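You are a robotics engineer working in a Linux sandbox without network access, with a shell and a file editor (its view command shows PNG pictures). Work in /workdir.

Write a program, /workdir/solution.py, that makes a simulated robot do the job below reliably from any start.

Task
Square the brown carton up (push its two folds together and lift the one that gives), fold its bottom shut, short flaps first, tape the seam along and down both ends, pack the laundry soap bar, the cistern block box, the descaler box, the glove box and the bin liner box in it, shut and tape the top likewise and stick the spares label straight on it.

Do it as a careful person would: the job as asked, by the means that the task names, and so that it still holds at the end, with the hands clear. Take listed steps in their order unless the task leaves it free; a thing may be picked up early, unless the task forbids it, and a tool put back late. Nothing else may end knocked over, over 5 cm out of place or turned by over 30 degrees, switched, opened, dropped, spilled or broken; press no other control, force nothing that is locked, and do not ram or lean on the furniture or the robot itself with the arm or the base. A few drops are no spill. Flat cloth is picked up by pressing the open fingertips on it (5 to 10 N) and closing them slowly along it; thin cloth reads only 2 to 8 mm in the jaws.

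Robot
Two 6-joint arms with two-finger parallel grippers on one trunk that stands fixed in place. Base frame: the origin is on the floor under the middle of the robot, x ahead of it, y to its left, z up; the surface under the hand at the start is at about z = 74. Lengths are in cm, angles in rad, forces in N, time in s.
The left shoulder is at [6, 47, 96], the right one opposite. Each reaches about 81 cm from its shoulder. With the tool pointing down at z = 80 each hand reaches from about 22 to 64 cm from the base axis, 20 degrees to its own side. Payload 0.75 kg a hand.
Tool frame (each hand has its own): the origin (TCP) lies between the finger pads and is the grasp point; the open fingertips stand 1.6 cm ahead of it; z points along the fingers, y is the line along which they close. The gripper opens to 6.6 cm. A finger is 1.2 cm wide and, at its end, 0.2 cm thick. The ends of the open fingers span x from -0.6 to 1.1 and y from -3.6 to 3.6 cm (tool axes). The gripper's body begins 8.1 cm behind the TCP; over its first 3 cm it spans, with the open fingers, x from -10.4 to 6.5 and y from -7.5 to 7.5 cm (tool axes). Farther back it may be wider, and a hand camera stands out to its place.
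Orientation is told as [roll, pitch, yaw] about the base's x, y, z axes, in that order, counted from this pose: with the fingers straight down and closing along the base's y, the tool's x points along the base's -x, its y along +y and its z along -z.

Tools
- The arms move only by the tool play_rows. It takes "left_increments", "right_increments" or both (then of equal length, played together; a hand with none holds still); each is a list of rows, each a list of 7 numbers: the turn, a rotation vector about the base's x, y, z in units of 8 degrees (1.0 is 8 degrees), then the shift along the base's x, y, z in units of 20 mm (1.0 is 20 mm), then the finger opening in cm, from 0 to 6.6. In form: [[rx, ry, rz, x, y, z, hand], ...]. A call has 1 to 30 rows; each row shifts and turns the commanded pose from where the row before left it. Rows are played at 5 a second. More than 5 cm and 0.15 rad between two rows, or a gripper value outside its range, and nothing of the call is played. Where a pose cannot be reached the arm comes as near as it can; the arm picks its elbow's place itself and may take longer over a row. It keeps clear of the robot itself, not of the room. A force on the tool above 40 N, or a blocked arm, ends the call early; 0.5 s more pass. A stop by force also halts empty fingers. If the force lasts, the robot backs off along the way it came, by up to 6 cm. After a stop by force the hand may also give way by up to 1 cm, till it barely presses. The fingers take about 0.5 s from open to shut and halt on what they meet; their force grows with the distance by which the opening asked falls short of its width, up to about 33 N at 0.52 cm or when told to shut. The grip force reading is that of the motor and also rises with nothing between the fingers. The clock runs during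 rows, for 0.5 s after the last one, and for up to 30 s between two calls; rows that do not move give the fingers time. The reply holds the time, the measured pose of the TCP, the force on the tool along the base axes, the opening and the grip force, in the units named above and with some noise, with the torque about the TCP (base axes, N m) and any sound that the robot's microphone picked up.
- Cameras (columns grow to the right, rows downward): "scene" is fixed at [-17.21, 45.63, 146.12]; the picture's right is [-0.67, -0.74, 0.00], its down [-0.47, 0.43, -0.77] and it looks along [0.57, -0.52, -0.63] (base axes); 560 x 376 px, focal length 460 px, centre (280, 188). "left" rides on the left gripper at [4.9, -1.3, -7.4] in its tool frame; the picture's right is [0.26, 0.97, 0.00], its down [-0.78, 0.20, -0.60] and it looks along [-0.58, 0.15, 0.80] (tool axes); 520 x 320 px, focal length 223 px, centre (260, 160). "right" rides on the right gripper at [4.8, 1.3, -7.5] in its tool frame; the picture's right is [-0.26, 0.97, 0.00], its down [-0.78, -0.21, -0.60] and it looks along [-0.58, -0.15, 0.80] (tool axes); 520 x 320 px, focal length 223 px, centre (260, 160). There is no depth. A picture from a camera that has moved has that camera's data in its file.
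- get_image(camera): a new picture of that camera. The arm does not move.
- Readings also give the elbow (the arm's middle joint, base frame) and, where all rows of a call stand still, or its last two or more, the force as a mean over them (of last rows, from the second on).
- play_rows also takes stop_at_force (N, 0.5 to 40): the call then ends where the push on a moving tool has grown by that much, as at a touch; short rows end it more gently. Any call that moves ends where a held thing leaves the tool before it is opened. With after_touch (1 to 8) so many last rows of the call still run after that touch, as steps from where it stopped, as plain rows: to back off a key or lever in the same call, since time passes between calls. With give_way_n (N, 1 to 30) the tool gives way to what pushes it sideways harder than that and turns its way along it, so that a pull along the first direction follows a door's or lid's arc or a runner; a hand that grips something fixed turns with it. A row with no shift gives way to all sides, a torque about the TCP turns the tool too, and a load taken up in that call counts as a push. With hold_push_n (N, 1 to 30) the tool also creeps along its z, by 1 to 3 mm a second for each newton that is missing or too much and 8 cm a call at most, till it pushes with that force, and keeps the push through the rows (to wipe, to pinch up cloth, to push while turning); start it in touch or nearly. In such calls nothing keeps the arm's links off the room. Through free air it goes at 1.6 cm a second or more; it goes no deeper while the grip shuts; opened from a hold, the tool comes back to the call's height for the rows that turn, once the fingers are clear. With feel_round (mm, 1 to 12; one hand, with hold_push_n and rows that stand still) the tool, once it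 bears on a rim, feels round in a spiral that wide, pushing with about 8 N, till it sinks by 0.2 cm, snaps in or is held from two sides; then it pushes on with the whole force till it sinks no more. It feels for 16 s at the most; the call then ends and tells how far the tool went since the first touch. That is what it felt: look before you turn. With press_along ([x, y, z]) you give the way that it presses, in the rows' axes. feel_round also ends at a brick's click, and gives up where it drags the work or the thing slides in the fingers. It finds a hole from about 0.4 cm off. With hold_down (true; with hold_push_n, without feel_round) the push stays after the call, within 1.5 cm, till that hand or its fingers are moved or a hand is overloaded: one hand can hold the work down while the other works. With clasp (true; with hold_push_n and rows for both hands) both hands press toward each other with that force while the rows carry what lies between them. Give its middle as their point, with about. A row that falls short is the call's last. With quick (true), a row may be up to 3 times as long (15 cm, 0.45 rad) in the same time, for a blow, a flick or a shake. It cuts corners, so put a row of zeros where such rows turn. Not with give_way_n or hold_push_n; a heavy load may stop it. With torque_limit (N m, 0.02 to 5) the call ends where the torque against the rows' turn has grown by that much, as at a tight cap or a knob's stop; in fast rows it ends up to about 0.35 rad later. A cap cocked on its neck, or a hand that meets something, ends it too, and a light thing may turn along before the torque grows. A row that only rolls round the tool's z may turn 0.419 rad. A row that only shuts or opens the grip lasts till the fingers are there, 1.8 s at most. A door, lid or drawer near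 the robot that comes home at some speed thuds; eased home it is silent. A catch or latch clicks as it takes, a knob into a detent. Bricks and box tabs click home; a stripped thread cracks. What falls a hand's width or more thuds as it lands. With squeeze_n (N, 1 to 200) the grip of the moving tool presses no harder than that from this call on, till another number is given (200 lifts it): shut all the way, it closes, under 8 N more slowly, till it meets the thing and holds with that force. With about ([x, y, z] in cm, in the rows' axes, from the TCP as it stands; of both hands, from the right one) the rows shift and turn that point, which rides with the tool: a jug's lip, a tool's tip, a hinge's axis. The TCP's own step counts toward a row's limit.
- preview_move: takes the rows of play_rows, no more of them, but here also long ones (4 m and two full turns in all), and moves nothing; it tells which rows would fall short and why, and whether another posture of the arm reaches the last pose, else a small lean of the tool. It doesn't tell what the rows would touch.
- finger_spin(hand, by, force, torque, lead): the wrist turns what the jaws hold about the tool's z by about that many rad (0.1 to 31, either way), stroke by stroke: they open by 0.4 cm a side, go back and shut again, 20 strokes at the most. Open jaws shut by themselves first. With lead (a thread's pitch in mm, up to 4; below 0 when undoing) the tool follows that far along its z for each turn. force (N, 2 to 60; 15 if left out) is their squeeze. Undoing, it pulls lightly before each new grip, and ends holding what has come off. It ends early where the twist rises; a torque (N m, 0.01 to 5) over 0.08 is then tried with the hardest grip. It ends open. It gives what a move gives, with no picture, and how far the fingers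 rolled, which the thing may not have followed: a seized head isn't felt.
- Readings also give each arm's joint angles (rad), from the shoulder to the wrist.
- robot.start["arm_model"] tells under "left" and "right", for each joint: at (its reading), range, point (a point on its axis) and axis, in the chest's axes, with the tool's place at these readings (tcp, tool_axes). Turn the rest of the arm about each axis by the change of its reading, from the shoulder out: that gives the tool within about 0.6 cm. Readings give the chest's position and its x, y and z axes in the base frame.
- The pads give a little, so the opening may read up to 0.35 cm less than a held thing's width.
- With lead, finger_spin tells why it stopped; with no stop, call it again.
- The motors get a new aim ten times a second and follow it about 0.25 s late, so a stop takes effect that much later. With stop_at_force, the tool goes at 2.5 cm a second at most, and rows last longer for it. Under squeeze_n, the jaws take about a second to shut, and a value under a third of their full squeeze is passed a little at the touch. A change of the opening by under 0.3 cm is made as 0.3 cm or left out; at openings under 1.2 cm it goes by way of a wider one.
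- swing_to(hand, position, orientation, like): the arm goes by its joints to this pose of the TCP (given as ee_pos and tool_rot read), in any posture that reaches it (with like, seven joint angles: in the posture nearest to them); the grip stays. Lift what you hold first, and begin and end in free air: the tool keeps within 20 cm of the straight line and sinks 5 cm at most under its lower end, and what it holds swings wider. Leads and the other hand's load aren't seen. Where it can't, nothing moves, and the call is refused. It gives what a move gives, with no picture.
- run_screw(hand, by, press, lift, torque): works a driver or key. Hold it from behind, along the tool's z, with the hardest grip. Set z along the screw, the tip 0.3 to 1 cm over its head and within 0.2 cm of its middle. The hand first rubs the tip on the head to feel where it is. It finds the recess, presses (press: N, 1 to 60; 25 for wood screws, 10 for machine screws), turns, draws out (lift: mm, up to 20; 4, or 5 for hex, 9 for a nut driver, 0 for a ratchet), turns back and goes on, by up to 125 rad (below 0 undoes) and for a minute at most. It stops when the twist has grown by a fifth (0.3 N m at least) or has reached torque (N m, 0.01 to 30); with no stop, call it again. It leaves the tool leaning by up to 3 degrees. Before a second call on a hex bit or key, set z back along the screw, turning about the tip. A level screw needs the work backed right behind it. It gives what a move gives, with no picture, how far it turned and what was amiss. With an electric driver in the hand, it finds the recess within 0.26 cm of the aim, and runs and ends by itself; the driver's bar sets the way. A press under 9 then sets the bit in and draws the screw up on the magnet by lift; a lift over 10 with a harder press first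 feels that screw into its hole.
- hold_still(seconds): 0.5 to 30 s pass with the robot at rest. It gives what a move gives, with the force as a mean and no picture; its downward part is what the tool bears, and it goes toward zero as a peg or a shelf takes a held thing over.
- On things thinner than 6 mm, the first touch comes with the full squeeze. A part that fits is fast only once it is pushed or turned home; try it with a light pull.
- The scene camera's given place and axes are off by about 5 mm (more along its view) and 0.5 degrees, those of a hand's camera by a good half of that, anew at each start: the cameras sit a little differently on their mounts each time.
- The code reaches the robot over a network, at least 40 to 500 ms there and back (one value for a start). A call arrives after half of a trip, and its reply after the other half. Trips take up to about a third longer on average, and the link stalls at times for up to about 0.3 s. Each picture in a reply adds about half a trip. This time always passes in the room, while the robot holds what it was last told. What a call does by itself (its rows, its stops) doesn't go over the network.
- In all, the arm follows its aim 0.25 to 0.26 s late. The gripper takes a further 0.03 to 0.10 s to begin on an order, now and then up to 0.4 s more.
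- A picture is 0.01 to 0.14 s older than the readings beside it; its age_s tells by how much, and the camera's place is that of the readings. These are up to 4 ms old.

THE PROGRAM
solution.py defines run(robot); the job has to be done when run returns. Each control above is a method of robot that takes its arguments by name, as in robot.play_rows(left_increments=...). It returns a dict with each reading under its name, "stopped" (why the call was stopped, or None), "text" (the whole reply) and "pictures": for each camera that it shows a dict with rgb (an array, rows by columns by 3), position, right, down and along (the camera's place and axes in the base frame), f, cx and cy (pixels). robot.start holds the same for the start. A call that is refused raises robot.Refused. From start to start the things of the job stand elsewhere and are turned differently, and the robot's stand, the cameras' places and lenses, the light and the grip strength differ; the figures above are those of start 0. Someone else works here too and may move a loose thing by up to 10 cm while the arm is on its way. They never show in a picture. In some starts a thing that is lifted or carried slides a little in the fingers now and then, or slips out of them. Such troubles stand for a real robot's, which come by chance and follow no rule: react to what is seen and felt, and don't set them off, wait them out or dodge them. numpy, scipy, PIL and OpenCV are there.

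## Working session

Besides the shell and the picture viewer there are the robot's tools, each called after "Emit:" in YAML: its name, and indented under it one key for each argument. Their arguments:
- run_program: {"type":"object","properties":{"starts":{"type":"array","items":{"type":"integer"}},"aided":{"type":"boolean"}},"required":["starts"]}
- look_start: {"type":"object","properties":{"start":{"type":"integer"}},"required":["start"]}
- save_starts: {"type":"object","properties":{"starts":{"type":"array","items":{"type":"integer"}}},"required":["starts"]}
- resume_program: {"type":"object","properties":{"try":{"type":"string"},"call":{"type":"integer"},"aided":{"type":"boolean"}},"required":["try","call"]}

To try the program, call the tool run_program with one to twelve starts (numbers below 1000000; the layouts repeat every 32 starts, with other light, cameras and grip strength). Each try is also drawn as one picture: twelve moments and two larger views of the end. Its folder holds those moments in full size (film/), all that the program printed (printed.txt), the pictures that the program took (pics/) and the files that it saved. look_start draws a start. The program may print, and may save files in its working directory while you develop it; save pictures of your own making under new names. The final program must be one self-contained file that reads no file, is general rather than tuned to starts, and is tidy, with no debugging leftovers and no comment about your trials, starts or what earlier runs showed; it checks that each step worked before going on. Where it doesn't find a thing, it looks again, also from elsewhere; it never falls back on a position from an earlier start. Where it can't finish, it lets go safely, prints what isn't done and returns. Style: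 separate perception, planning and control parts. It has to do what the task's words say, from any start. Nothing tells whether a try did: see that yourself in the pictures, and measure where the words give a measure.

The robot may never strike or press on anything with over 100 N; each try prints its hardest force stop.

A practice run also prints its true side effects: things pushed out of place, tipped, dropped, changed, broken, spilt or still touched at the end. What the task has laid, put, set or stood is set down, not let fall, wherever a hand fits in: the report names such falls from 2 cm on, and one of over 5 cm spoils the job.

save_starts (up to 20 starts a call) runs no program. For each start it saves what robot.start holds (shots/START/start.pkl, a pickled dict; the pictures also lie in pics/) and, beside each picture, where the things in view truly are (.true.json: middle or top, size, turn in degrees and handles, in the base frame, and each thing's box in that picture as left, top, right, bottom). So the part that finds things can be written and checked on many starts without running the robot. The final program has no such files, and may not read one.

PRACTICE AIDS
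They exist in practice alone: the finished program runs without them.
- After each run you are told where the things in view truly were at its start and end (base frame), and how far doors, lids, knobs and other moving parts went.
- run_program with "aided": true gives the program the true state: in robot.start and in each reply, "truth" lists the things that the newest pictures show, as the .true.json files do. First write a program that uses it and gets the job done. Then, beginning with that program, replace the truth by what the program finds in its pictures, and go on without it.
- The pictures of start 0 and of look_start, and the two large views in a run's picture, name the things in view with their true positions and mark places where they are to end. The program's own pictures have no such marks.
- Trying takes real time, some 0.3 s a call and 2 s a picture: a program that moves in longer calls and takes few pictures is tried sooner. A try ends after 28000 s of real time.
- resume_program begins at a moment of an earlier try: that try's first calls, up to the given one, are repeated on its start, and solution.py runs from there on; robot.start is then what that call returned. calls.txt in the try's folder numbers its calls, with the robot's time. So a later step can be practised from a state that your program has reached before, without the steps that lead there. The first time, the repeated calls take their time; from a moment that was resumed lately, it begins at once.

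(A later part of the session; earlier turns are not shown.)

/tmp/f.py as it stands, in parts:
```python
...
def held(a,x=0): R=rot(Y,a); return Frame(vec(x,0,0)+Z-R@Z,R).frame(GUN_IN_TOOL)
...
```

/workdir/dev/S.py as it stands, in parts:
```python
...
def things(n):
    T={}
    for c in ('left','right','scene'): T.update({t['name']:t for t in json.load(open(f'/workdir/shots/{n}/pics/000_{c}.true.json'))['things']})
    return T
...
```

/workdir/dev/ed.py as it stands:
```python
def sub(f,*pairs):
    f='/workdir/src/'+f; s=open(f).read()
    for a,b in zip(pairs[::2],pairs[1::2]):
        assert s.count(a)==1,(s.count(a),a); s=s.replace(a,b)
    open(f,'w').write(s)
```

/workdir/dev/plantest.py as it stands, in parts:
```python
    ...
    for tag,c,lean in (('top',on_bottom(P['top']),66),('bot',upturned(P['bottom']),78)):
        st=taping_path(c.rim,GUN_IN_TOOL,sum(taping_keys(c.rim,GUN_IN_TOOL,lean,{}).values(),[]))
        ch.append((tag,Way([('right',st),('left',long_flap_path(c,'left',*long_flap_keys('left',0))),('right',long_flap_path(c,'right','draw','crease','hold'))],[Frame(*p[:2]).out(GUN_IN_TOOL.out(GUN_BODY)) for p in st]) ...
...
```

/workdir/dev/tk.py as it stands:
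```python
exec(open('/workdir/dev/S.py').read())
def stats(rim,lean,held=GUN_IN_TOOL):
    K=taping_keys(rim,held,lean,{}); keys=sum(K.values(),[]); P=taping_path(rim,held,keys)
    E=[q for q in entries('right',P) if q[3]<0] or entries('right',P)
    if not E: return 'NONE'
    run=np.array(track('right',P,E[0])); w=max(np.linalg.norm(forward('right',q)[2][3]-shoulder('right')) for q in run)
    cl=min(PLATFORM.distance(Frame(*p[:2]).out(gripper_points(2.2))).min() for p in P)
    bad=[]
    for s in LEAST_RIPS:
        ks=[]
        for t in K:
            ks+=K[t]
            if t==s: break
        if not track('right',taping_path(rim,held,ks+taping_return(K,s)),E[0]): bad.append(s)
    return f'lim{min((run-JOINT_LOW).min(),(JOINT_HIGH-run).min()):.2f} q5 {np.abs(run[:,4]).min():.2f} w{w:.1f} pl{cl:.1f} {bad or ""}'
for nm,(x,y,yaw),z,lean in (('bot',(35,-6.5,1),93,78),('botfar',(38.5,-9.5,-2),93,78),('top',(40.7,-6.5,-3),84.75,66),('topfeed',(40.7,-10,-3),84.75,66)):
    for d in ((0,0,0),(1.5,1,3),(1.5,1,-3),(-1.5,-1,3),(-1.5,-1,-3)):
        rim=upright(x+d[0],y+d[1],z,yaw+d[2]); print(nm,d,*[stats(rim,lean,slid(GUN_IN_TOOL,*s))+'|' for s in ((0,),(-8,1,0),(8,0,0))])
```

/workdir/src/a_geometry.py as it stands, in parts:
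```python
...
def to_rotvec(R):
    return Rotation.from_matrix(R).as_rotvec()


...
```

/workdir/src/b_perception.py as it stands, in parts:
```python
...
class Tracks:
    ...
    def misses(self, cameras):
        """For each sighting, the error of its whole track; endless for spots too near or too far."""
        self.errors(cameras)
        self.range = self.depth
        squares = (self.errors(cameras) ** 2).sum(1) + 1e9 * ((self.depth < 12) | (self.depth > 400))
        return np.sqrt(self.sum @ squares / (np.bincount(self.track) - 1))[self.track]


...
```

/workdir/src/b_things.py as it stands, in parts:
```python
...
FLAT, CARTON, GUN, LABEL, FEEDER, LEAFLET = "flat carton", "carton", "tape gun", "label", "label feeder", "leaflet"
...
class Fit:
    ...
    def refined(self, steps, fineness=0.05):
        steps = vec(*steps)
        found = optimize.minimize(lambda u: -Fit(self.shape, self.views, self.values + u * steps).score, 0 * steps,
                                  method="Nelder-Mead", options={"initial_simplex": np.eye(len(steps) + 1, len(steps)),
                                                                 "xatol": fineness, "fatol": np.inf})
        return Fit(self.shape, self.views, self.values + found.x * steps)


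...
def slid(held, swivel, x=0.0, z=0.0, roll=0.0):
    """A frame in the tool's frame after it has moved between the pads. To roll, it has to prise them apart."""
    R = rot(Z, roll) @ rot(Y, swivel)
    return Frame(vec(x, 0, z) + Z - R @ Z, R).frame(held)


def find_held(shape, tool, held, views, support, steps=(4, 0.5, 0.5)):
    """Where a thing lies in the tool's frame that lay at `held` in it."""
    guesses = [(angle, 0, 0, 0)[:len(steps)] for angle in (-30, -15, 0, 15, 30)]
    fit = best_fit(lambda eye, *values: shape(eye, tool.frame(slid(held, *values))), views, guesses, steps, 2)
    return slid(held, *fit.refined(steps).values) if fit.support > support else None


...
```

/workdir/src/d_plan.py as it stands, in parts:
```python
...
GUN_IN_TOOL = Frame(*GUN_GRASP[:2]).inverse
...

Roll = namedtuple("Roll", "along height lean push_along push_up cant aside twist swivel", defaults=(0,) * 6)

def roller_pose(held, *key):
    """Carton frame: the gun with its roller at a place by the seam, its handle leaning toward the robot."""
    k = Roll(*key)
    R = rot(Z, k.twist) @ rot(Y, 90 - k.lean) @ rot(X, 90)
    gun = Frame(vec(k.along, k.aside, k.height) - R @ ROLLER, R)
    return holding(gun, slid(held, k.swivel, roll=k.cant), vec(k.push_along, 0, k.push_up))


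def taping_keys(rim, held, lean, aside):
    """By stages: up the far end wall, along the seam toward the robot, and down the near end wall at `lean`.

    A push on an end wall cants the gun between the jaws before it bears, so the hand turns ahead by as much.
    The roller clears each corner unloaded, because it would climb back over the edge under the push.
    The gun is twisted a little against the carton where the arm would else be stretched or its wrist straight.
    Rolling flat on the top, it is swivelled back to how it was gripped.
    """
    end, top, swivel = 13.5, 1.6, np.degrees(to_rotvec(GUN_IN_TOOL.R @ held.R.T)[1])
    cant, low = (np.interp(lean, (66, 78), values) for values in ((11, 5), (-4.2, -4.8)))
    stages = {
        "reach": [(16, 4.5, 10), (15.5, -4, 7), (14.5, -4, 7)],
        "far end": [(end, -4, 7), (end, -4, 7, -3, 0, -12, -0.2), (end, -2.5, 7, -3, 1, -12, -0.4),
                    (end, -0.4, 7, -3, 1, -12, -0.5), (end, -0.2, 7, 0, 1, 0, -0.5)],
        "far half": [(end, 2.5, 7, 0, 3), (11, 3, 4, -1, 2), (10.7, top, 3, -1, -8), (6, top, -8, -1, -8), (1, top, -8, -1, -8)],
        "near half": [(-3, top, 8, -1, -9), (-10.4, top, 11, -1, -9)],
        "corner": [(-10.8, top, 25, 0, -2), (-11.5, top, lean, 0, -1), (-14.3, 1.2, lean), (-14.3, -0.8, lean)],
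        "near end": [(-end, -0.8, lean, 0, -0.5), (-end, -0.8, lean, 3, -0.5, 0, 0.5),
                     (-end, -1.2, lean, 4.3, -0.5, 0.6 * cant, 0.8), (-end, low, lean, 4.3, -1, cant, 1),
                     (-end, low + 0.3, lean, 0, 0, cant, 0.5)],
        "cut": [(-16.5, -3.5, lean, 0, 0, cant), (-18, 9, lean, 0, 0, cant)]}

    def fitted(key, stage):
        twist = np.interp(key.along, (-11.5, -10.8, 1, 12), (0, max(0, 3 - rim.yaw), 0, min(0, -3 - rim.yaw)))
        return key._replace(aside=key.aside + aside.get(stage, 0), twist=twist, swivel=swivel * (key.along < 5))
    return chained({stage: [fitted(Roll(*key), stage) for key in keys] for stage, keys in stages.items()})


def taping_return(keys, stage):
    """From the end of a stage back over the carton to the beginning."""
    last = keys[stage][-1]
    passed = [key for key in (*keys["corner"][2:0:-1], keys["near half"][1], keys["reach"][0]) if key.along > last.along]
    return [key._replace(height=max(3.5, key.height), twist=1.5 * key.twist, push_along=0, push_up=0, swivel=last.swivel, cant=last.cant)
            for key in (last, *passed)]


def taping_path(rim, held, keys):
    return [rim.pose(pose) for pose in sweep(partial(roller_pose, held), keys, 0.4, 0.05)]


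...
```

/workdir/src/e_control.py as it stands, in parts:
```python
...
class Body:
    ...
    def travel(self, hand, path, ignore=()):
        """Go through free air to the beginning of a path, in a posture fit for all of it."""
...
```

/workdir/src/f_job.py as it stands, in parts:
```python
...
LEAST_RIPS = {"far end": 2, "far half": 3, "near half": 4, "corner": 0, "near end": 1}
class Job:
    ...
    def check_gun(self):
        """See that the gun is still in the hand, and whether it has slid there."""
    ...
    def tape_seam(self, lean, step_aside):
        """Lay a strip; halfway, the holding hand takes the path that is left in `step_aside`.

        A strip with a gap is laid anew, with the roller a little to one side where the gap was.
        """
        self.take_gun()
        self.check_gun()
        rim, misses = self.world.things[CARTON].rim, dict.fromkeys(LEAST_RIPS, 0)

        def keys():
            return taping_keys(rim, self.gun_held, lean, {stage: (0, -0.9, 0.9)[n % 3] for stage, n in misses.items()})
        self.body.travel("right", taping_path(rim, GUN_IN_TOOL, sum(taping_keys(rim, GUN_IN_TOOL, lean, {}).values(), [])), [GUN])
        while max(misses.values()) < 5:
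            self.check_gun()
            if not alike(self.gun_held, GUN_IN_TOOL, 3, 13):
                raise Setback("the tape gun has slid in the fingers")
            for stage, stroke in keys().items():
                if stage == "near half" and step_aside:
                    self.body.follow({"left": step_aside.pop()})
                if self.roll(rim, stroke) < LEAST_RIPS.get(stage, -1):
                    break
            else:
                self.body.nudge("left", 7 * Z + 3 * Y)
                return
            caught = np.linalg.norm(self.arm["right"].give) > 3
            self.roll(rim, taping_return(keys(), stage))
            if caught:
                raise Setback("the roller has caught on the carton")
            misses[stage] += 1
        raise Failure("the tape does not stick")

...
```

```bash
cd /workdir; dev/s 138 3
```

```text
== 138_start45 721 2050.0
52/S1 f 58 flat ca (43.2 -8.8 -94) e(0.2 -0.2 1)
 f 89 flat ca (43.3 -8.7 -94) e(0.2 -0.1 1)
253/S6 h 260 (([-0. ,  0. ,  0.1]), 8)
317/S9 g 339 laundry e(-3.7 6.0 -9) -> None
623/S17 h 630 (([ 1.6,  0. , -0.1]), 7)
653/S18 ! refused 668 swing_to it found no way there; nothing moved
 ! refused 668 swing_to it found no way there; nothing moved
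 ! refused 668 swing_to it found no way there; nothing moved
 ! refused 668 swing_to it found no way there; nothing moved
707/S20 DONE
== 138_start46 742 2087.0
52/S1 f 58 flat ca (46.4 -13.2 -84) e(0.3 -0.6 -0)
 f 88 flat ca (46.4 -13.2 -84) e(0.3 -0.5 0)
272/S6 h 279 (([ 1.3,  0. , -0.1]), 9)
471/S13 g 494 bin lin e(-6.4 -6.8 -0) -> None
674/S18 g 686 label e(0.1 -0.3 0) -> e(-0.0 -0.5 -5)
 ! refused 689 swing_to it found no way there; nothing moved
 ! refused 689 swing_to it found no way there; nothing moved
 ! refused 689 swing_to it found no way there; nothing moved
 ! refused 689 swing_to it found no way there; nothing moved
728/S20 DONE
== 138_start47 690 1799.4
52/S1 f 58 flat ca (45.6 -13.9 -64) e(0.2 -0.4 1)
 f 76 flat ca (45.6 -13.9 -64) e(0.1 -0.4 1)
375/S11 g 395 descale e(-3.3 -7.2 -2) -> None
629/S18 ! refused 645 swing_to it found no way there; nothing moved
 ! refused 645 swing_to it found no way there; nothing moved
 ! refused 645 swing_to it found no way there; nothing moved
 ! refused 645 swing_to it found no way there; nothing moved
684/S20 DONE
== 138_start48 797 2016.1
53/S1 f 59 flat ca (48.3 -23.9 -99) e(0.1 -0.6 0)
 ! 79 ['stopped in row 5 (right hand): the held thing left the tool']
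 Trying again: a move ended early (stopped in row 5 (right hand): the held thing left the tool).
 f 92 flat ca (48.3 -24.0 -99) e(0.1 -0.7 0)
 g 109 bin lin e(-0.4 -0.5 -0) -> e(-0.6 -0.5 -0)
 g 116 bin lin e(-0.3 -0.3 -0) -> e(-0.8 -0.6 -0)
 f 122 flat ca (48.3 -23.8 -99) e(0.1 -0.6 0)
 f 138 flat ca (40.7 -19.9 -97) e(0.0 -0.5 -0)
221/S5 g 265 tape gu e(-0.2 -0.6 -0) -> e(-0.3 -0.7 -1)
295/S6 h 302 (([0.2, 0. , 0.6]), 12)
426/S11 ! 462 ['stopped in row 5 (left hand): the held thing left the tool']
 Trying again: a move ended early (stopped in row 5 (left hand): the held thing left the tool).
512/S12 ! 533 ["stopped in row 7 (right hand): changed by as much as was asked"]
553/S13 g 574 bin lin e(-0.3 -0.7 0) -> e(-0.5 -0.6 -0)
 g 576 bin lin e(-0.5 -0.6 -0) -> e(-1.1 -0.6 -0)
635/S16 g 679 tape gu e(-0.3 -0.6 -1) -> e(-0.3 -0.7 -1)
737/S18 g 748 label e(0.5 -0.3 -1) -> e(0.8 -0.3 -1)
 ! refused 752 swing_to it found no way there; nothing moved
 ! refused 752 swing_to it found no way there; nothing moved
 ! refused 752 swing_to it found no way there; nothing moved
 ! refused 752 swing_to it found no way there; nothing moved
791/S20 DONE
== 138_start52 998 2811.2
52/S1 f 58 flat ca (33.8 -9.3 -99) e(0.5 -0.5 2)
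 g 63 glove b e(2.7 8.8 -0) -> None
 f 87 flat ca (33.8 -9.2 -99) e(0.4 -0.5 2)
 f 101 flat ca (36.0 -9.0 -98) e(0.3 -0.4 1)
259/S6 h 266 (([ 1. ,  0. , -0.2]), 4)
355/S10 ! 380 ['stopped in row 5 (left hand): the held thing left the tool']
 Trying again: a move ended early (stopped in row 5 (left hand): the held thing left the tool).
591/S16 h 665 (([1.6, 0.3, 0.7]), -5)
 h 670 (([2.1, 0. , 0.7]), -11)
 h 677 (([2.3, 0. , 1.3]), -17)
 Trying again: the tape gun has slid in the fingers.
 h 685 (([2.4, 0. , 1.2]), -13)
 h 739 (([1.5, 0. , 0.4]), -9)
 h 746 (([1.8, 0. , 0.8]), -16)
 Trying again: the tape gun has slid in the fingers.
 h 754 (([2.2, 0. , 1. ]), -15)
 h 808 (([0.9, 0. , 0.4]), -9)
 h 819 (([1.3, 0. , 0.5]), -11)
 h 830 (([2. , 0. , 0.1]), -7)
 h 837 (([2.3, 0. , 1.1]), -18)
 Trying again: the tape gun has slid in the fingers.
 h 845 (([2.4, 0. , 0.9]), -15)
930/S18 g 941 label e(0.6 -0.0 0) -> e(0.9 0.1 -2)
984/S20 DONE
== 138_start55 377 992.8
52/S1 f 58 flat ca (40.5 -16.9 -100) e(0.3 0.1 1)
 f 72 flat ca (36.8 -15.4 -96) e(0.0 0.1 2)
 f 90 flat ca (36.9 -15.5 -97) e(0.2 -0.0 1)
171/S5 f 210 tape gu (50.4 -58.8 4) e(0.9 0.5 1)
 g 213 tape gu e(0.9 0.5 1) -> e(0.9 0.4 1)
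 g 215 tape gu e(0.9 0.4 1) -> e(0.9 0.3 -0)
315/S9 g 335 laundry e(-8.9 1.7 3) -> None
 ! 344 ["stopped in row 5 (left hand): changed by as much as was asked"]
 ! 353 ["stopped in row 5 (left hand): changed by as much as was asked"]
 ! 362 ["stopped in row 6 (left hand): changed by as much as was asked"]
 ! 371 ["stopped in row 6 (left hand): changed by as much as was asked"]
 EXC Failure('the fingers do not get round the laundry soap bar') [('pack', 2014), ('put_in', 2006), ('pick', 1963), ('approach', 1947)]
== 138_start56 695 1911.9
52/S1 f 58 flat ca (38.6 -11.5 -89) e(-0.0 -0.5 1)
 f 76 flat ca (38.6 -11.4 -89) e(-0.0 -0.4 1)
366/S11 g 400 descale e(-0.3 0.6 0) -> e(-0.4 1.0 -0)
605/S17 h 612 (([ 1.6,  0. , -0.2]), -1)
634/S18 g 646 label e(-0.4 -0.1 -0) -> e(-0.9 -0.3 -1)
 ! refused 650 swing_to it found no way there; nothing moved
 ! refused 650 swing_to it found no way there; nothing moved
 ! refused 650 swing_to it found no way there; nothing moved
 ! refused 650 swing_to it found no way there; nothing moved
 h 659 (([-1. ,  0. ,  0.2]), 1)
689/S20 DONE
== 138_start57 830 2036.6
52/S1 f 58 flat ca (40.6 -8.2 -179) e(0.0 0.2 -2)
 ! 65 ['stopped in row 5 (left hand): the held thing left the tool']
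 Trying again: a move ended early (stopped in row 5 (left hand): the held thing left the tool).
 f 78 flat ca (40.7 -8.2 -178) e(0.1 0.2 -1)
 f 108 flat ca (40.7 -8.3 -179) e(0.2 0.2 -2)
 f 121 flat ca (36.5 -12.5 -178) e(0.2 0.2 -1)
 f 145 flat ca (34.5 -12.0 -131) e(0.2 -0.2 0)
 f 167 flat ca (34.3 -12.5 -90) e(0.2 -0.5 1)
333/S6 ! 337 ['heard: thud, thud', 'stopped in row 15 (right hand): the held thing left the tool']
 Trying again: the tape gun has slipped out of the fingers.
 ! 338 ['heard: thud']
476/S11 g 499 descale e(0.7 0.1 0) -> e(0.7 0.1 0)
512/S12 none? area 543 13.75
543/S13 ! 567 ['stopped in row 5 (right hand): the held thing left the tool']
 Trying again: a move ended early (stopped in row 5 (right hand): the held thing left the tool).
663/S16 none 702 tape gun 3
 none 723 tape gun 10
 none 729 tape gun 3
 none 749 tape gun 9
 none 755 tape gun 3
 none 777 tape gun 11
 none 783 tape gun 3
 none 804 tape gun 10
 none 810 tape gun 3
 none 830 tape gun 9
 EXC Failure('the tape gun is not to be seen') [('shut_and_tape', 2140), ('tape_seam', 2273), ('take_gun', 2232), ('settle_gun', 2211), ('find', 1867)]
== 138_start59 702 1897.2
52/S1 f 58 flat ca (41.5 -8.4 -85) e(-0.0 -0.0 1)
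 f 76 flat ca (41.4 -8.3 -85) e(-0.0 0.0 1)
641/S18 g 652 label e(-0.3 0.4 -1) -> e(-0.3 0.2 -5)
 ! refused 656 swing_to it found no way there; nothing moved
 ! refused 656 swing_to it found no way there; nothing moved
 ! refused 656 swing_to it found no way there; nothing moved
 ! refused 656 swing_to it found no way there; nothing moved
 ! 657 ["left hand out of reach, approached as far as the arm can: row 10 (row 10: the arm can't take that pose from this posture; short by 0.6 cm and 0.105 rad)"]
696/S20 DONE
== 138_start60 822 2350.2
53/S1 f 59 flat ca (39.3 -21.3 -89) e(0.7 -0.3 1)
 f 77 flat ca (39.3 -21.3 -89) e(0.7 -0.3 1)
259/S6 h 266 (([0.6, 0. , 0.5]), -11)
400/S11 g 422 descale e(0.1 0.6 1) -> e(0.0 1.0 1)
547/S16 h 615 (([1. , 0. , 0.5]), -9)
 h 620 (([1.5, 0. , 0.8]), -14)
 Trying again: the tape gun has slid in the fingers.
 h 628 (([1.5, 0. , 0.8]), -14)
 h 673 (([1. , 0. , 0.5]), -9)
 h 678 (([1.6, 0. , 0.4]), -16)
 Trying again: the tape gun has slid in the fingers.
 h 686 (([1.6, 0. , 1. ]), -15)
 h 746 (([1.3, 0.2, 0.7]), -6)
 h 751 (([1.9, 0. , 0.9]), -11)
 h 756 (([2.3, 0. , 1.3]), -17)
 Trying again: the tape gun has slid in the fingers.
 h 764 (([2.4, 0. , 1.3]), -16)
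 h 811 (([1.2, 0. , 0.5]), -10)
 h 818 (([1.6, 0. , 1. ]), -16)
 Trying again: the tape gun has slid in the fingers.
 821 lay_gun
 ! 822 ['stopped in row 6 (right hand): passed its limit at 48 N']
 EXC Setback('the right arm is held up on its way') [('let_go', 2377), ('lay_gun', 2256), ('travel', 1790)]
== 138_start61 695 1863.2
52/S1 f 58 flat ca (45.2 -16.5 -91) e(0.2 -0.8 1)
 f 89 flat ca (45.2 -16.5 -92) e(0.2 -0.8 0)
 ! 119 ['heard: thud']
636/S18 g 645 label e(0.3 -0.2 -1) -> e(0.2 -0.7 -1)
 g 647 label e(0.2 -0.7 -1) -> e(0.1 -0.9 -2)
 ! refused 651 swing_to it found no way there; nothing moved
 ! refused 651 swing_to it found no way there; nothing moved
 ! refused 651 swing_to it found no way there; nothing moved
 ! refused 651 swing_to it found no way there; nothing moved
689/S20 DONE
== 138_start62 736 1867.9
53/S1 f 59 flat ca (41.1 -23.7 -94) e(-0.7 -0.4 1)
 g 62 laundry e(-0.6 -0.2 0) -> e(-0.7 -0.1 -0)
 g 64 laundry e(9.0 0.5 -0) -> None
 g 72 laundry e(-0.7 0.0 -2) -> e(-0.8 0.0 -0)
 g 74 laundry e(-0.8 0.0 -0) -> e(-0.8 -0.1 -0)
 g 81 laundry e(-0.6 0.0 -0) -> e(-0.7 0.0 -0)
 g 84 glove b e(-0.7 -0.0 0) -> e(-0.8 0.1 1)
 g 86 glove b e(-0.8 0.1 1) -> e(-0.8 0.1 1)
 g 93 glove b e(-0.8 0.1 1) -> e(-0.9 0.1 1)
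 g 96 bin lin e(-0.8 -0.1 -0) -> e(-0.9 0.0 1)
 g 98 bin lin e(-0.9 0.0 1) -> e(-1.0 0.0 0)
 g 105 bin lin e(-0.3 -0.1 -0) -> e(-0.9 0.1 -0)
 f 111 flat ca (41.1 -23.6 -94) e(-0.7 -0.3 1)
225/S5 g 269 tape gu e(-0.7 -0.0 -1) -> e(-0.7 -0.1 -1)
363/S9 g 383 laundry e(-0.7 0.0 1) -> e(-1.0 -0.1 -0)
 g 385 laundry e(-1.0 -0.1 -0) -> e(-1.1 -0.2 -0)
395/S10 g 415 cistern e(-0.7 -0.1 0) -> e(-0.8 -0.1 -0)
463/S12 g 483 glove b e(-0.7 -0.0 1) -> e(-0.8 0.1 0)
 g 485 glove b e(-0.8 0.1 0) -> e(-0.9 0.1 1)
495/S13 g 515 bin lin e(-0.7 -0.0 0) -> e(-0.9 0.0 0)
 g 517 bin lin e(-0.9 0.0 0) -> e(-1.0 0.1 1)
576/S16 g 619 tape gu e(-0.7 0.1 0) -> e(-0.7 0.1 0)
 g 621 tape gu e(-0.7 0.1 0) -> e(-0.7 0.0 -0)
677/S18 g 686 label e(-0.6 0.0 0) -> e(-1.3 -0.5 -0)
 g 688 label e(-1.3 -0.5 -0) -> e(-1.5 -0.9 -2)
 ! refused 692 swing_to it found no way there; nothing moved
 ! refused 692 swing_to it found no way there; nothing moved
 ! refused 692 swing_to it found no way there; nothing moved
 ! refused 692 swing_to it found no way there; nothing moved
 h 700 (([-1.2,  0. ,  0.6]), 1)
730/S20 DONE
```

```bash
cd /workdir; for s in 60 52; do echo == $s; awk '/STEP 16/{f=1} f' runs/138_start$s/log.txt | grep -v "gun$" | cut -c1-90 | head -34; done; for s in 45 46 47 48 56 59 61 62; do echo == $s; awk '/STEP 16/{f=1} f' runs/138_start$s/log.txt | grep "^   r [0-9]* \(13.5\|1\) " | cut -c1-90; done
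```

```text
== 60
547 STEP 16
547 shut_and_tape top 66
547 shut_long_flaps
   c 565 3 (40.5 -6.0 -1) sh1 [90 90  1 87] e[ 0.4  0.4 -0. ] y-2.0 bb90 fb90 lb90 rb90 ft
   c 581 3 (40.5 -6.0 -1) sh1 [90 90 88 89] e[ 0.4  0.4 -0. ] y-2.0 bb90 fb90 lb90 rb90 bt
581 tape_seam 66
   r 604 14.5 0  [14.1 -0.  -5.1] [14.   0.3 -5.2] 1.1
   r 605 13.5 2  [13.8 -0.4  0.3] [14.   1.  -0.4] 0.5
   r 607 1 -1 snap [0.9 0.2 1.9] [0.2 1.1 1.5] 0.3
   r 608 16 -1 snap [16.5  0.2  5.8] [16.4  1.3  5.2] 1.4
   r 611 14.5 0  [14.2 -0.1 -5.1] [14.  -0.1 -5.2] 1.2
   r 612 13.5 1  [13.6 -0.4 -0. ] [13.8  1.  -0.7] 0.2
   r 613 16 -1 snap [16.3  0.1  5.7] [16.5  1.6  4.9] 1.2
   h 615 (array([1. , 0. , 0.5]), -9)
   r 616 14.5 0  [14.2 -0.1 -5.2] [14.   0.2 -5.2] 1.2
   r 617 13.5 1  [13.7 -1.3  0.1] [13.8  0.9 -0.4] 0.3
   r 618 16 -1 snap [16.2  0.2  5.7] [16.2  2.3  5.1] 1.2
   h 620 (array([1.5, 0. , 0.8]), -14)
Trying again: the tape gun has slid in the fingers.
   h 628 (array([1.5, 0. , 0.8]), -14)
   c 641 3 (40.5 -6.0 -1) sh1 [90 90 86 87] e[ 0.4  0.4 -0. ] y-2.0 bb90 fb90 lb90 rb90 bt
641 tape_seam 66
   r 664 14.5 0  [14.3 -0.1 -5.1] [14.2  0.3 -5.3] 1.1
   r 665 13.5 1  [13.6 -0.5  0.2] [13.8  1.1 -0.5] 0.4
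   r 666 16 -1 snap [16.   0.1  5.7] [16.1  1.4  5. ] 1.3
   r 669 14.5 0  [14.4  0.1 -5.2] [14.3  0.4 -5.4] 1.2
   r 670 13.5 0  [13.7 -1.6  0.1] [13.7  0.4 -0.5] 0.4
   r 671 16 0  [16.3 -0.   5.7] [16.5  1.7  5. ] 1.2
   h 673 (array([1. , 0. , 0.5]), -9)
   r 674 14.5 0  [14.1  0.  -5.2] [14.1  0.7 -5.4] 1.3
   r 675 13.5 0  [13.6  0.4  0.1] [13.7  2.9 -0.5] 0.4
   r 676 16 0  [16.1  0.   5.7] [16.3  2.4  5.1] 1.3
   h 678 (array([1.6, 0. , 0.4]), -16)
Trying again: the tape gun has slid in the fingers.
== 52
591 STEP 16
591 shut_and_tape top 66
591 shut_long_flaps
   c 609 3 (40.4 -6.6 -2) sh1 [90 90  2 89] e[ 0.2  0.1 -0. ] y-2.0 bb90 fb90 lb90 rb90 ft
   c 625 3 (40.5 -6.5 -2) sh1 [90 90 89 89] e[ 0.3  0.2 -0. ] y-2.0 bb90 fb90 lb90 rb90 bt
625 tape_seam 66
   r 648 14.5 0  [14.3 -0.1 -5.1] [14.2  0.2 -5.2] 1.2
   r 649 13.5 2  [13.6 -0.5  0.1] [13.7  0.7 -0.4] 0.3
   r 651 1 3  [ 0.9 -0.3  1.8] [0.6 0.7 1.5] 0.3
   r 654 -10.4 6  [-10.6  -0.5   1.8] [-10.8   1.    1.5] 0.3
   r 657 -14.3 0  [-14.6   0.1   1.1] [-13.6   1.9   0.2] 1.6
   r 658 -13.5 0 snapsnap [-12.   -0.2  -2. ] [-14.   -0.2  -7.3] 0.6
   r 663 16 -1 snap [19.8 -1.3  4.3] [17.8  1.3  2.3] 0.7
   h 665 (array([1.6, 0.3, 0.7]), -5)
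   r 666 14.5 0  [14.2 -0.1 -5.2] [15.7  1.8 -5.5] 1.2
   r 667 13.5 0  [13.5 -0.4  0.1] [15.9  1.6 -0.3] 0.3
   r 668 16 0  [16.1  0.   5.6] [18.7  2.2  5.3] 1.1
   h 670 (array([2.1, 0. , 0.7]), -11)
   r 671 14.5 0  [14.4  0.1 -5.2] [14.1  0.7 -5.3] 1.2
   r 672 13.5 2  [14.  -1.4  0.4] [14.   0.6 -0.2] 0.6
   r 674 1 -1 snap [0.9 3.6 1.9] [0.4 5.1 1.8] 0.4
   r 675 16 0  [16.4  3.8  5.9] [16.4  4.9  5.5] 1.4
   h 677 (array([2.3, 0. , 1.3]), -17)
Trying again: the tape gun has slid in the fingers.
   h 685 (array([2.4, 0. , 1.2]), -13)
   c 699 3 (40.6 -6.6 -1) sh1 [90 90 89 89] e[ 0.3  0.1 -0. ] y-2.0 bb90 fb90 lb90 rb90 bt
699 tape_seam 66
   r 722 14.5 0  [14.3 -0.1 -5.1] [14.1  0.3 -5.2] 1.2
   r 723 13.5 2  [13.6 -0.5  0.1] [13.8  0.9 -0.5] 0.3
   r 725 1 -1 snap [0.8 0.4 1.9] [0.6 1.8 1.6] 0.6
   r 726 16 0  [16.6 -0.1  5.7] [16.4  1.3  5.1] 1.2
   r 729 14.5 0  [14.1 -0.1 -5.2] [13.9 -0.3 -5.3] 1.2
   r 730 13.5 2  [13.5 -0.3  0.3] [13.5  1.1 -0.4] 0.5
   r 732 1 3  [0.8 1.1 1.9] [0.4 2.1 1.6] 0.5
== 45
   r 608 13.5 2  [13.8 -0.4  0.8] [13.7 -0.6  0.2] 1.0
   r 610 1 4  [0.8 0.5 1.9] [0.4 0.2 1.4] 0.5
== 46
   r 631 13.5 3  [13.5 -0.5  0.6] [13.5  0.5  0.2] 0.8
   r 633 1 4  [0.7 0.5 1.9] [0.5 1.3 1.5] 0.4
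== 47
   r 587 13.5 2  [13.7 -0.6  0.1] [13.8  0.7 -0.5] 0.4
   r 589 1 4  [1.1 0.8 2. ] [0.8 1.4 1.6] 0.5
== 48
   r 694 13.5 2  [13.7 -0.5  0.1] [13.7  0.3 -0.6] 0.3
   r 696 1 4  [ 0.9 -0.6  2.1] [0.4 0.3 1.5] 0.5
== 56
   r 583 13.5 2  [13.7 -0.4  0.4] [13.9  0.6 -0.3] 0.6
   r 585 1 -1 snap [1.1 0.6 2. ] [0.6 1.3 1.5] 0.5
   r 590 13.5 2  [13.5 -0.5  0.2] [13.5  0.6 -0.4] 0.4
   r 592 1 4  [0.8 1.2 1.9] [0.2 1.2 1.5] 0.4
== 59
   r 600 13.5 2  [13.9 -0.4  0.8] [13.8  0.2  0.4] 1.0
   r 602 1 4  [ 0.8 -0.1  1.7] [0.4 0.3 1.5] 0.4
== 61
   r 594 13.5 2  [13.7 -0.2  0.4] [13.7  0.7 -0.1] 0.7
   r 596 1 4  [ 1.2 -0.8  2. ] [0.8 0.1 1.5] 0.4
== 62
   r 635 13.5 2  [13.6 -0.5  0.3] [13.6  0.5 -0.2] 0.5
   r 637 1 4  [ 1.  -0.2  1.9] [0.9 0.7 1.4] 0.4
```

```bash
cd /workdir && ls runs/134_start47 | head -20; grep -n -A14 '^def taping_keys' keep/src122/d_plan.py | tail -8; PYTHONPATH=dev python3 - <<'E'
from ed import sub
sub('d_plan.py','''cant aside twist swivel", defaults=(0,) * 6)''','''cant aside twist", defaults=(0,) * 5)''',
'slid(held, k.swivel, roll=k.cant)','slid(held, 0, roll=k.cant)',
'def taping_keys(rim, held, lean, aside):','def taping_keys(rim, lean, aside):',
'''    Rolling flat on the top, it is swivelled back to how it was gripped.
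''','',
'''    end, top, swivel = 13.5, 1.6, np.degrees(to_rotvec(GUN_IN_TOOL.R @ held.R.T)[1])
''','''    end, top = 13.5, 1.6
''',
'''(end, -4, 7, -3, 0, -12, -0.2), (end, -2.5, 7, -3, 1, -12, -0.4),
                    (end, -0.4, 7, -3, 1, -12, -0.5), (end, -0.2, 7, 0, 1, 0, -0.5)],''',
'''(end, -4, 7, -3, 0, -12, -0.3), (end, -2.5, 7, -3, 1, -12, -0.6),
                    (end, 0.2, 7, -3, 1, -12, -0.8), (end, 0.4, 7, 0, 1, 0, -0.8)],''',
', twist=twist, swivel=swivel * (key.along < 5))',', twist=twist)',
'push_up=0, swivel=last.swivel, cant=last.cant)','push_up=0, cant=last.cant)')
sub('b_things.py','''    """Where a thing lies in the tool's frame that lay at `held` in it."""''','''    """Where a thing lies in the tool's frame that lay at `held` in it. A roll is left out, as the jaws undo it."""''',
'slid(held, *fit.refined(steps).values)','slid(held, *fit.refined(steps).values[:3])')
sub('f_job.py','''        rim, misses = self.world.things[CARTON].rim, dict.fromkeys(LEAST_RIPS, 0)

        def keys():
            return taping_keys(rim, self.gun_held, lean, {stage: (0, -0.9, 0.9)[n % 3] for stage, n in misses.items()})
        self.body.travel("right", taping_path(rim, GUN_IN_TOOL, sum(taping_keys(rim, GUN_IN_TOOL, lean, {}).values(), [])), [GUN])
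''','''        rim, misses = self.world.things[CARTON].rim, dict.fromkeys(LEAST_RIPS, 0)
        self.body.travel("right", taping_path(rim, GUN_IN_TOOL, sum(taping_keys(rim, lean, {}).values(), [])), [GUN])
''',
'''            for stage, stroke in keys().items():
''','''            keys = taping_keys(rim, lean, {stage: (0, -0.8, 0.8)[n % 3] for stage, n in misses.items()})
            for stage, stroke in keys.items():
                if stage in ("far half", "near end"):
                    self.check_gun()
''','taping_return(keys(), stage)','taping_return(keys, stage)')
E
sed -i 's/taping_keys(c.rim,GUN_IN_TOOL,lean/taping_keys(c.rim,lean/' dev/plantest.py; grep -n taping_keys dev/tk.py; dev/all 138_start60 547 16 18
```

```text
calls.txt
film
film.png
fits.pkl
log.txt
pics
printed.txt
replies.pkl
solution.py
states.pkl
330-    end, top, swivel = 13.5, 1.6, np.degrees(to_rotvec(GUN_IN_TOOL.R @ held.R.T)[1])
331-    stages = {
332-        "reach": [(16, 4.5, 10), (15.5, -2, 3), (14.8, -4, 3)],
333-        "far end": [(end, -4, 0), (end, -4, 0, -6, 0), (end, -2.5, 0, -6, 1), (end, 0, 0, -6, 1), (end, 0.3, 0, 0, 1)],
334-        "far half": [(end, 2.3, 0, 0, 3), (12, 2.8, 0, -1, 2), (11.7, top, 0, 0, -8), (7, top, -8, -1, -8), (1, top, -8, -1, -8)],
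335-        "near half": [(-3, top, 8, -1, -9), (-10.4, top, 11, -1, -9)],
336-        "corner": [(-10.8, top, 25, 0, -2), (-11.5, top, lean, 0, -1), (-14.3, 1.2, lean), (-14.3, -0.8, lean)],
337-        "near end": [(-end, -0.8, lean, 0, -1), (-end, -0.8, lean, 5, -1), (-end, -3.7, lean, 5, -1), (-end, -3.7, lean)],
3:    K=taping_keys(rim,held,lean,{}); keys=sum(K.values(),[]); P=taping_path(rim,held,keys)
```

Emit:
resume_program:
  try: "138_start60"
  call: 547
  aided: true

```text
start 60: the program ran to its end; ended at 2063 s after 180 calls; force stops 0; side effects: none; picture: runs/139_start60/film.png
truly, at the start (base frame, cm): laundry soap bar middle [34.3, 13.4, 75.7], turned -2.0 degrees; brown carton inside top [33.8, -12.5, 82.8], turned -90.0 degrees; cistern block box middle [44.1, 25.2, 75.5], turned -36.0 degrees; descaler box middle [27.1, 31.1, 75.8], turned -104.0 degrees; glove box middle [30.0, -47.8, 75.9], turned 1.0 degrees; bin liner box middle [45.0, -47.8, 76.0], turned -2.0 degrees; spares label middle [47.0, 13.0, 81.5], turned -90.0 degrees; brown carton back wall middle [38.5, -29.5, 75.2], turned to 178.0 degrees (shut 90.0, open 0.0); brown carton right wall middle [38.5, -33.0, 74.5], turned to 2.0 degrees (shut 90.0, open 0.0); brown carton back top flap middle [48.1, -29.5, 75.2], turned to 0.0 degrees (shut 90.0, open 0.0); brown carton right top flap middle [47.7, -33.0, 74.5], turned to -0.0 degrees (shut 90.0, open 0.0); brown carton back bottom flap middle [28.9, -29.5, 75.2], turned to 0.0 degrees (shut 90.0, open 0.0); brown carton right bottom flap middle [29.3, -33.0, 74.5], turned to -0.0 degrees (shut 90.0, open 0.0); brown carton left bottom flap middle [29.3, -9.0, 74.9], turned to 0.0 degrees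 (shut 90.0, open 0.0); brown carton left wall middle [38.5, -9.0, 74.9], turned to 2.0 degrees (shut 90.0, open 0.0); brown carton front bottom flap middle [28.9, -12.5, 74.2], turned to 0.0 degrees (shut 90.0, open 0.0)
truly, at the end (base frame, cm): brown carton middle [40.0, 2.4, 79.5], turned -2.0 degrees; spares label middle [47.0, 13.0, 81.5], turned -90.0 degrees; brown carton left wall middle [27.8, -5.8, 79.5], turned to 87.8 degrees (shut 90.0, open 0.0); brown carton left top flap middle [32.1, -5.8, 84.4], turned to 90.0 degrees (shut 90.0, open 0.0); brown carton back top flap middle [40.1, -10.7, 84.8], turned to 89.9 degrees (shut 90.0, open 0.0); brown carton front top flap middle [39.8, -1.9, 84.8], turned to 90.3 degrees (shut 90.0, open 0.0); brown carton back wall middle [40.0, -15.0, 79.5], turned to 92.2 degrees (shut 90.0, open 0.0); label feeder middle [49.6, 13.0, 77.7], turned -90.0 degrees
truly, parts that move: brown carton back wall turns from 90 (shut) to 0 (open) degrees: 178 at the start, 45 to 178 on the way, 92.2 at the end; brown carton right wall turns from 90 (shut) to 0 (open) degrees: 2 at the start, 2 to 135 on the way, 87.8 at the end; brown carton back top flap turns from 90 (shut) to 0 (open) degrees: 0 at the start, -1.7 to 90.3 on the way, 89.9 at the end; brown carton right top flap turns from 90 (shut) to 0 (open) degrees: -0 at the start, -0 to 127.4 on the way, 90 at the end; brown carton back bottom flap turns from 90 (shut) to 0 (open) degrees: 0 at the start, -2.3 to 90.3 on the way, 90 at the end; brown carton right bottom flap turns from 90 (shut) to 0 (open) degrees: -0 at the start, -0.2 to 134.5 on the way, 89.7 at the end; brown carton left bottom flap turns from 90 (shut) to 0 (open) degrees: 0 at the start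, 0 to 135.4 on the way, 89.7 at the end; brown carton left wall turns from 90 (shut) to 0 (open) degrees: 2 at the start, 2 to 135 on the way, 87.8 at the end
```

```bash
cd /workdir && dev/l 110;  dev/all 138_start52 591 16 18
```

```text
/workdir/runs/139_start60 727 2062.3 s get_image
547 STEP 16
547 shut_and_tape top 66
547 shut_long_flaps
   c 565 3 (40.4 -5.9 -1) sh0 [90 90 -1 87] e[ 0.4  0.5 -0. ] y-2.0 B ft86 lt90 rt89 lw88
   c 581 3 (40.5 -5.9 -2) sh1 [90 90 90 90] e[ 0.5  0.4 -0. ] y-2.0 B bt89 ft88 lt90 rt90 lw88
581 tape_seam 66
581 take_gun
581 settle_gun
   r 604 14.5 0  [14.3 -0.1 -5.2] [14.1  0.2 -5.2] 1.2
   r 605 13.5 2  [13.6 -0.7  1.2] [13.6  0.3  0.5] 0.8
   r 609 1 -1 snap [ 0.9 -0.   1.5] [0.7 0.6 1.5] 0.3
   r 610 16 -1 snap [16.6  0.   5.9] [16.4  0.3  5.7] 1.4
   r 613 14.5 0  [14.  -0.1 -5.1] [14.   0.2 -5.3] 1.2
   r 614 13.5 1  [13.6 -0.6  0.8] [13.8  1.   0.1] 0.5
   r 615 16 0  [16.   0.2  5.7] [16.1  1.6  4.9] 1.2
   h 617 (([1.1, 0. , 0.2]), -6)
   r 618 14.5 0 snap [14.4 -0.1 -5.3] [14.4  0.7 -5.4] 1.3
   r 619 13.5 1  [13.6 -1.5  1. ] [13.7  0.3  0.4] 0.7
   r 620 16 0  [16.4  0.1  5.9] [16.6  1.8  5.2] 1.4
   h 622 (([1.6, 0. , 0.5]), -11)
   r 623 14.5 0 snap [14.3 -0.1 -5.3] [14.2  0.1 -5.4] 1.3
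   r 624 13.5 2  [13.5  0.1  1. ] [13.7  2.   0.3] 0.6
   h 626 (([2.1, 0. , 0.6]), -15)
   r 628 1 4  [ 0.6 -0.7  1.5] [0.3 0.4 1.5] 0.4
   r 631 -10.4 6  [-11.5  -0.2   1.5] [-11.9   1.4   1.4] 0.7
   r 634 -14.3 0  [-14.2   0.3   0.9] [-14.3   1.    0.4] 1.4
   h 636 (([2.1, 0. , 0.9]), -18)
   r 637 -13.5 0  [-11.7   0.1  -1. ] [-14.6  -3.5  -5.1] 0.2
Trying again: the right arm cannot follow its path.
638 lay_gun
   h 646 (([2.6, 0. , 1.4]), -26)
   c 659 3 (40.5 -5.9 -2) sh1 [90 90 85 89] e[ 0.5  0.5 -0. ] y-2.0 B bt90 ft90 lt90 rt90 lw88
659 tape_seam 66
659 take_gun
659 settle_gun
   r 682 14.5 0  [14.3 -0.3 -5.2] [14.2  0.1 -5.3] 1.3
   r 683 13.5 2  [13.6 -0.5  1. ] [13.7  0.5  0.4] 0.6
   r 687 1 4  [0.9 0.1 1.4] [0.6 0.3 1.6] 0.4
   r 689 -10.4 4  [-11.   -0.1   1.4] [-11.3   0.8   1.4] 0.5
   r 692 -14.3 0  [-14.2   0.5   1. ] [-14.1   0.7   0.9] 1.5
   r 695 -13.5 2 snap [-11.5   0.3  -1.2] [-14.   -1.8  -5.2] 0.4
   r 697 -18 -1 snap [-16.2  -0.5  11.7] [-18.6  -2.3   7.7] 0.3
701 STEP 17
701 lay_gun
   h 708 (([1.1, 0. , 0.6]), -13)
   c 722 5 (40.4 -5.8 -2) sh3 [90 90 85 87] e[ 0.4  0.5 -0. ] y-2.0 B bt90 ft90 lt90 rt90 lw88
DONE
```

Emit:
resume_program:
  try: "138_start52"
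  call: 591
  aided: true

```text
start 52: the program ran to its end; ended at 2229 s after 236 calls; force stops 1, the hardest at 46 N; side effects: sp gun is still touched; picture: runs/140_start52/film.png
truly, at the start (base frame, cm): brown carton middle [35.0, -0.4, 74.2], turned -101.0 degrees; laundry soap bar middle [31.8, 22.2, 75.7], turned -26.0 degrees; brown carton inside top [30.3, 0.5, 82.8], turned -101.0 degrees; cistern block box middle [27.4, 36.3, 75.5], turned 111.0 degrees; descaler box middle [38.1, 44.2, 75.8], turned -16.0 degrees; glove box middle [33.3, -33.5, 75.9], turned -20.0 degrees; bin liner box middle [61.3, -32.0, 76.0], turned 21.0 degrees; spares label middle [50.6, 23.2, 81.5], turned -58.0 degrees; brown carton back wall middle [31.9, -17.1, 75.2], turned to 178.0 degrees (shut 90.0, open 0.0); brown carton left wall middle [35.6, 3.1, 74.9], turned to 2.0 degrees (shut 90.0, open 0.0); brown carton back top flap middle [41.3, -18.9, 75.2], turned to 0.0 degrees (shut 90.0, open 0.0); label feeder middle [52.8, 24.6, 77.7], turned -58.0 degrees; brown carton front top flap middle [44.4, -2.2, 74.2], turned to 0.0 degrees (shut 90.0, open 0.0); brown carton back bottom flap middle [22.4, -15.3, 75.2], turned to 0.0 degrees (shut 90.0, open 0.0); brown carton left top flap middle [44.7, 1.4, 74.9], turned to 0.0 degrees (shut 90.0, open 0.0); brown carton front bottom flap middle [25.5, 1.4, 74.2], turned to 0.0 degrees (shut 90.0, open 0.0)
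truly, at the end (base frame, cm): brown carton middle [40.2, 2.0, 79.5], turned -2.0 degrees; spares label middle [50.6, 23.2, 81.5], turned -58.0 degrees; red tape gun middle [51.5, -42.0, 98.7], turned -67.0 degrees; brown carton back top flap middle [40.4, -11.1, 84.8], turned to 89.9 degrees (shut 90.0, open 0.0); brown carton left top flap middle [32.4, -6.3, 84.4], turned to 89.9 degrees (shut 90.0, open 0.0); brown carton front top flap middle [40.1, -2.3, 84.8], turned to 90.2 degrees (shut 90.0, open 0.0)
truly, parts that move: brown carton back wall turns from 90 (shut) to 0 (open) degrees: 178 at the start, 45 to 178 on the way, 92.3 at the end; brown carton left wall turns from 90 (shut) to 0 (open) degrees: 2 at the start, 2 to 135 on the way, 87.7 at the end; brown carton back top flap turns from 90 (shut) to 0 (open) degrees: 0 at the start, -1.2 to 90.3 on the way, 89.9 at the end; brown carton front top flap turns from 90 (shut) to 0 (open) degrees: 0 at the start, -1.4 to 90.3 on the way, 90.2 at the end; brown carton back bottom flap turns from 90 (shut) to 0 (open) degrees: 0 at the start, -1.8 to 90.3 on the way, 90 at the end; brown carton left top flap turns from 90 (shut) to 0 (open) degrees: 0 at the start, -0.6 to 128.3 on the way, 89.9 at the end; brown carton front bottom flap turns from 90 (shut) to 0 (open) degrees: 0 at the start, -0.6 to 90.3 on the way, 90 at the end; brown carton left bottom flap turns from 90 (shut) to 0 (open) degrees: 0 at the start, 0 to 135.9 on the way, 89.7 at the end
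```

```bash
cd /workdir && dev/l 110
```

```text
/workdir/runs/140_start52 823 2229.0 s get_image
591 STEP 16
591 shut_and_tape top 66
591 shut_long_flaps
   c 609 3 (40.3 -6.6 -2) sh3 [90 90  2 90] e[ 0.   0.1 -0. ] y-2.0 B ft88 lt90 rt90 lw88
   c 625 3 (40.5 -6.6 -2) sh3 [90 90 90 90] e[ 0.2  0.1 -0. ] y-2.0 B bt90 ft89 lt90 rt90 lw88
625 tape_seam 66
625 take_gun
625 settle_gun
   r 648 14.5 0  [14.2 -0.2 -5.2] [13.9 -0.3 -5.2] 1.2
   r 649 13.5 2  [13.5 -0.4  1.2] [13.5  0.1  0.5] 0.8
   r 653 1 -1 snap [0.9 0.2 1.5] [0.6 0.3 1.5] 0.4
   r 654 16 -1 snap [16.2  0.1  5.8] [16.   1.4  5.1] 1.3
   h 656 (([1. , 0. , 0.2]), -7)
   r 657 14.5 0  [14.2  0.1 -5.2] [13.9  0.6 -5.6] 1.3
   r 658 13.5 2  [13.7 -0.8  1. ] [13.6  0.9  0.1] 0.6
   h 660 (([1.7, 0. , 0.4]), -11)
   r 662 1 -1 snap [ 0.9 -0.9  1.5] [ 0.7 -0.3  1.4] 0.3
   r 663 16 -1 snap [16.5  0.1  5.9] [16.1  0.4  5.7] 1.4
   h 665 (([1.8, 0. , 0.3]), -12)
   r 666 14.5 0  [14.1 -0.2 -5.4] [13.9  0.  -5.5] 1.4
   r 667 13.5 3  [13.6 -0.7  1. ] [13.8  0.5  0.5] 0.6
   h 669 (([2.1, 0. , 0.5]), -13)
   r 671 1 -1 snap [0.6 0.9 1.5] [0.3 1.5 1.5] 0.5
   r 672 16 -1 snap [16.2  0.   5.8] [15.9  0.4  5.5] 1.3
   h 674 (([2.1, 0. , 0.5]), -13)
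Trying again: the tape gun has slid in the fingers.
675 lay_gun
  ! 676 ['stopped in row 5 (right hand): the force on the tool passed its limit at 46 N (the readings are from
Trying again: the right arm is held up on its way.
679 lay_gun
   h 686 (([2.2, 0. , 0.5]), -11)
   c 707 5 (40.6 -6.6 -2) sh3 [90 90 85 89] e[ 0.3  0.1 -0. ] y-2.0 B bt90 ft90 lt90 rt90 lw88
707 shut_and_tape top 66
707 shut_long_flaps
   c 719 3 (40.5 -6.6 -2) sh3 [90 90 85 89] e[ 0.3  0.1 -0. ] y-2.0 B bt90 ft90 lt90 rt90 lw88
   c 734 3 (40.6 -6.6 -1) sh1 [90 90 85 90] e[ 0.4  0.1 -0. ] y-2.0 B bt90 ft90 lt90 rt90 lw88
734 tape_seam 66
734 take_gun
734 settle_gun
   r 757 14.5 0  [14.3 -0.1 -5.2] [14.2  0.3 -5.2] 1.2
   r 758 13.5 3  [13.6 -0.6  1.2] [13.7  0.3  0.7] 0.8
   r 762 1 3  [0.8 0.2 1.5] [0.8 0.5 1.5] 0.3
   r 765 -10.4 4  [-11.   -0.3   1.5] [-11.2   0.4   1.4] 0.4
   r 768 -14.3 0  [-14.1   0.4   1. ] [-14.    0.4   0.9] 1.5
   r 771 -13.5 0 snap [-11.8   0.2  -1.1] [-13.7  -1.7  -4. ] 0.2
   r 776 16 -1 snap [19.4 -0.8  4.6] [18.8  0.6  4.1] 0.4
   h 778 (([0.5, 0. , 0.2]), -11)
   r 779 14.5 0  [14.1  0.  -5.3] [13.6 -0.9 -5.3] 1.3
   r 780 13.5 3  [13.8 -0.7  1.1] [13.9 -0.4  0.3] 0.7
   h 782 (([1. , 0. , 0.5]), -11)
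   r 784 1 4  [0.8 0.1 1.5] [0.8 0.4 1.4] 0.4
   r 786 -10.4 3  [-11.2  -0.2   1.5] [-11.3   0.7   1.4] 0.6
   r 789 16 -1 snap [16.5  0.1  5.8] [16.3  0.1  5.6] 1.3
   h 791 (([0.9, 0. , 0.6]), -13)
   r 792 14.5 0  [14.2 -0.2 -5.2] [14.  -0.7 -5.3] 1.3
   r 793 13.5 2  [13.7 -0.5  1.2] [13.7 -0.   0.6] 0.9
   h 795 (([1.5, 0. , 0.5]), -12)
   r 797 1 4  [0.6 0.2 1.5] [0.3 1.1 1.6] 0.5
   r 799 -10.4 5  [-11.3  -0.8   1.4] [-11.4   0.5   1.4] 0.6
   r 802 -14.3 0  [-14.1   0.2   0.8] [-14.1   0.8   0.5] 1.3
   h 804 (([1.4, 0. , 0.6]), -13)
   r 805 -13.5 1  [-11.9  -0.4  -1.3] [-14.1  -2.6  -4.6] 0.2
   r 807 -18 -1 snap [-16.4  -0.5  11.5] [-17.9  -2.4   8.7] 0.5
811 STEP 17
811 lay_gun
  ! refused 815 swing_to it found no way there; nothing moved
  ! refused 815 swing_to it found no way there; nothing moved
  ! refused 815 swing_to it found no way there; nothing moved
  ! refused 815 swing_to it found no way there; nothing moved
  ! 816 ["right hand out of reach, approached as far as the arm can: row 3 (row 3: the arm can't take that pos
   h 818 (([1.6, 0. , 1. ]), -14)
Trying again: the right arm cannot follow its path.
   h 823 (([1.7, 0. , 0.9]), -15)
EXC Setback('the right arm cannot follow its path') [('run', 2531), ('attempt', 2366), ('let_go', 2376), ('low
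```

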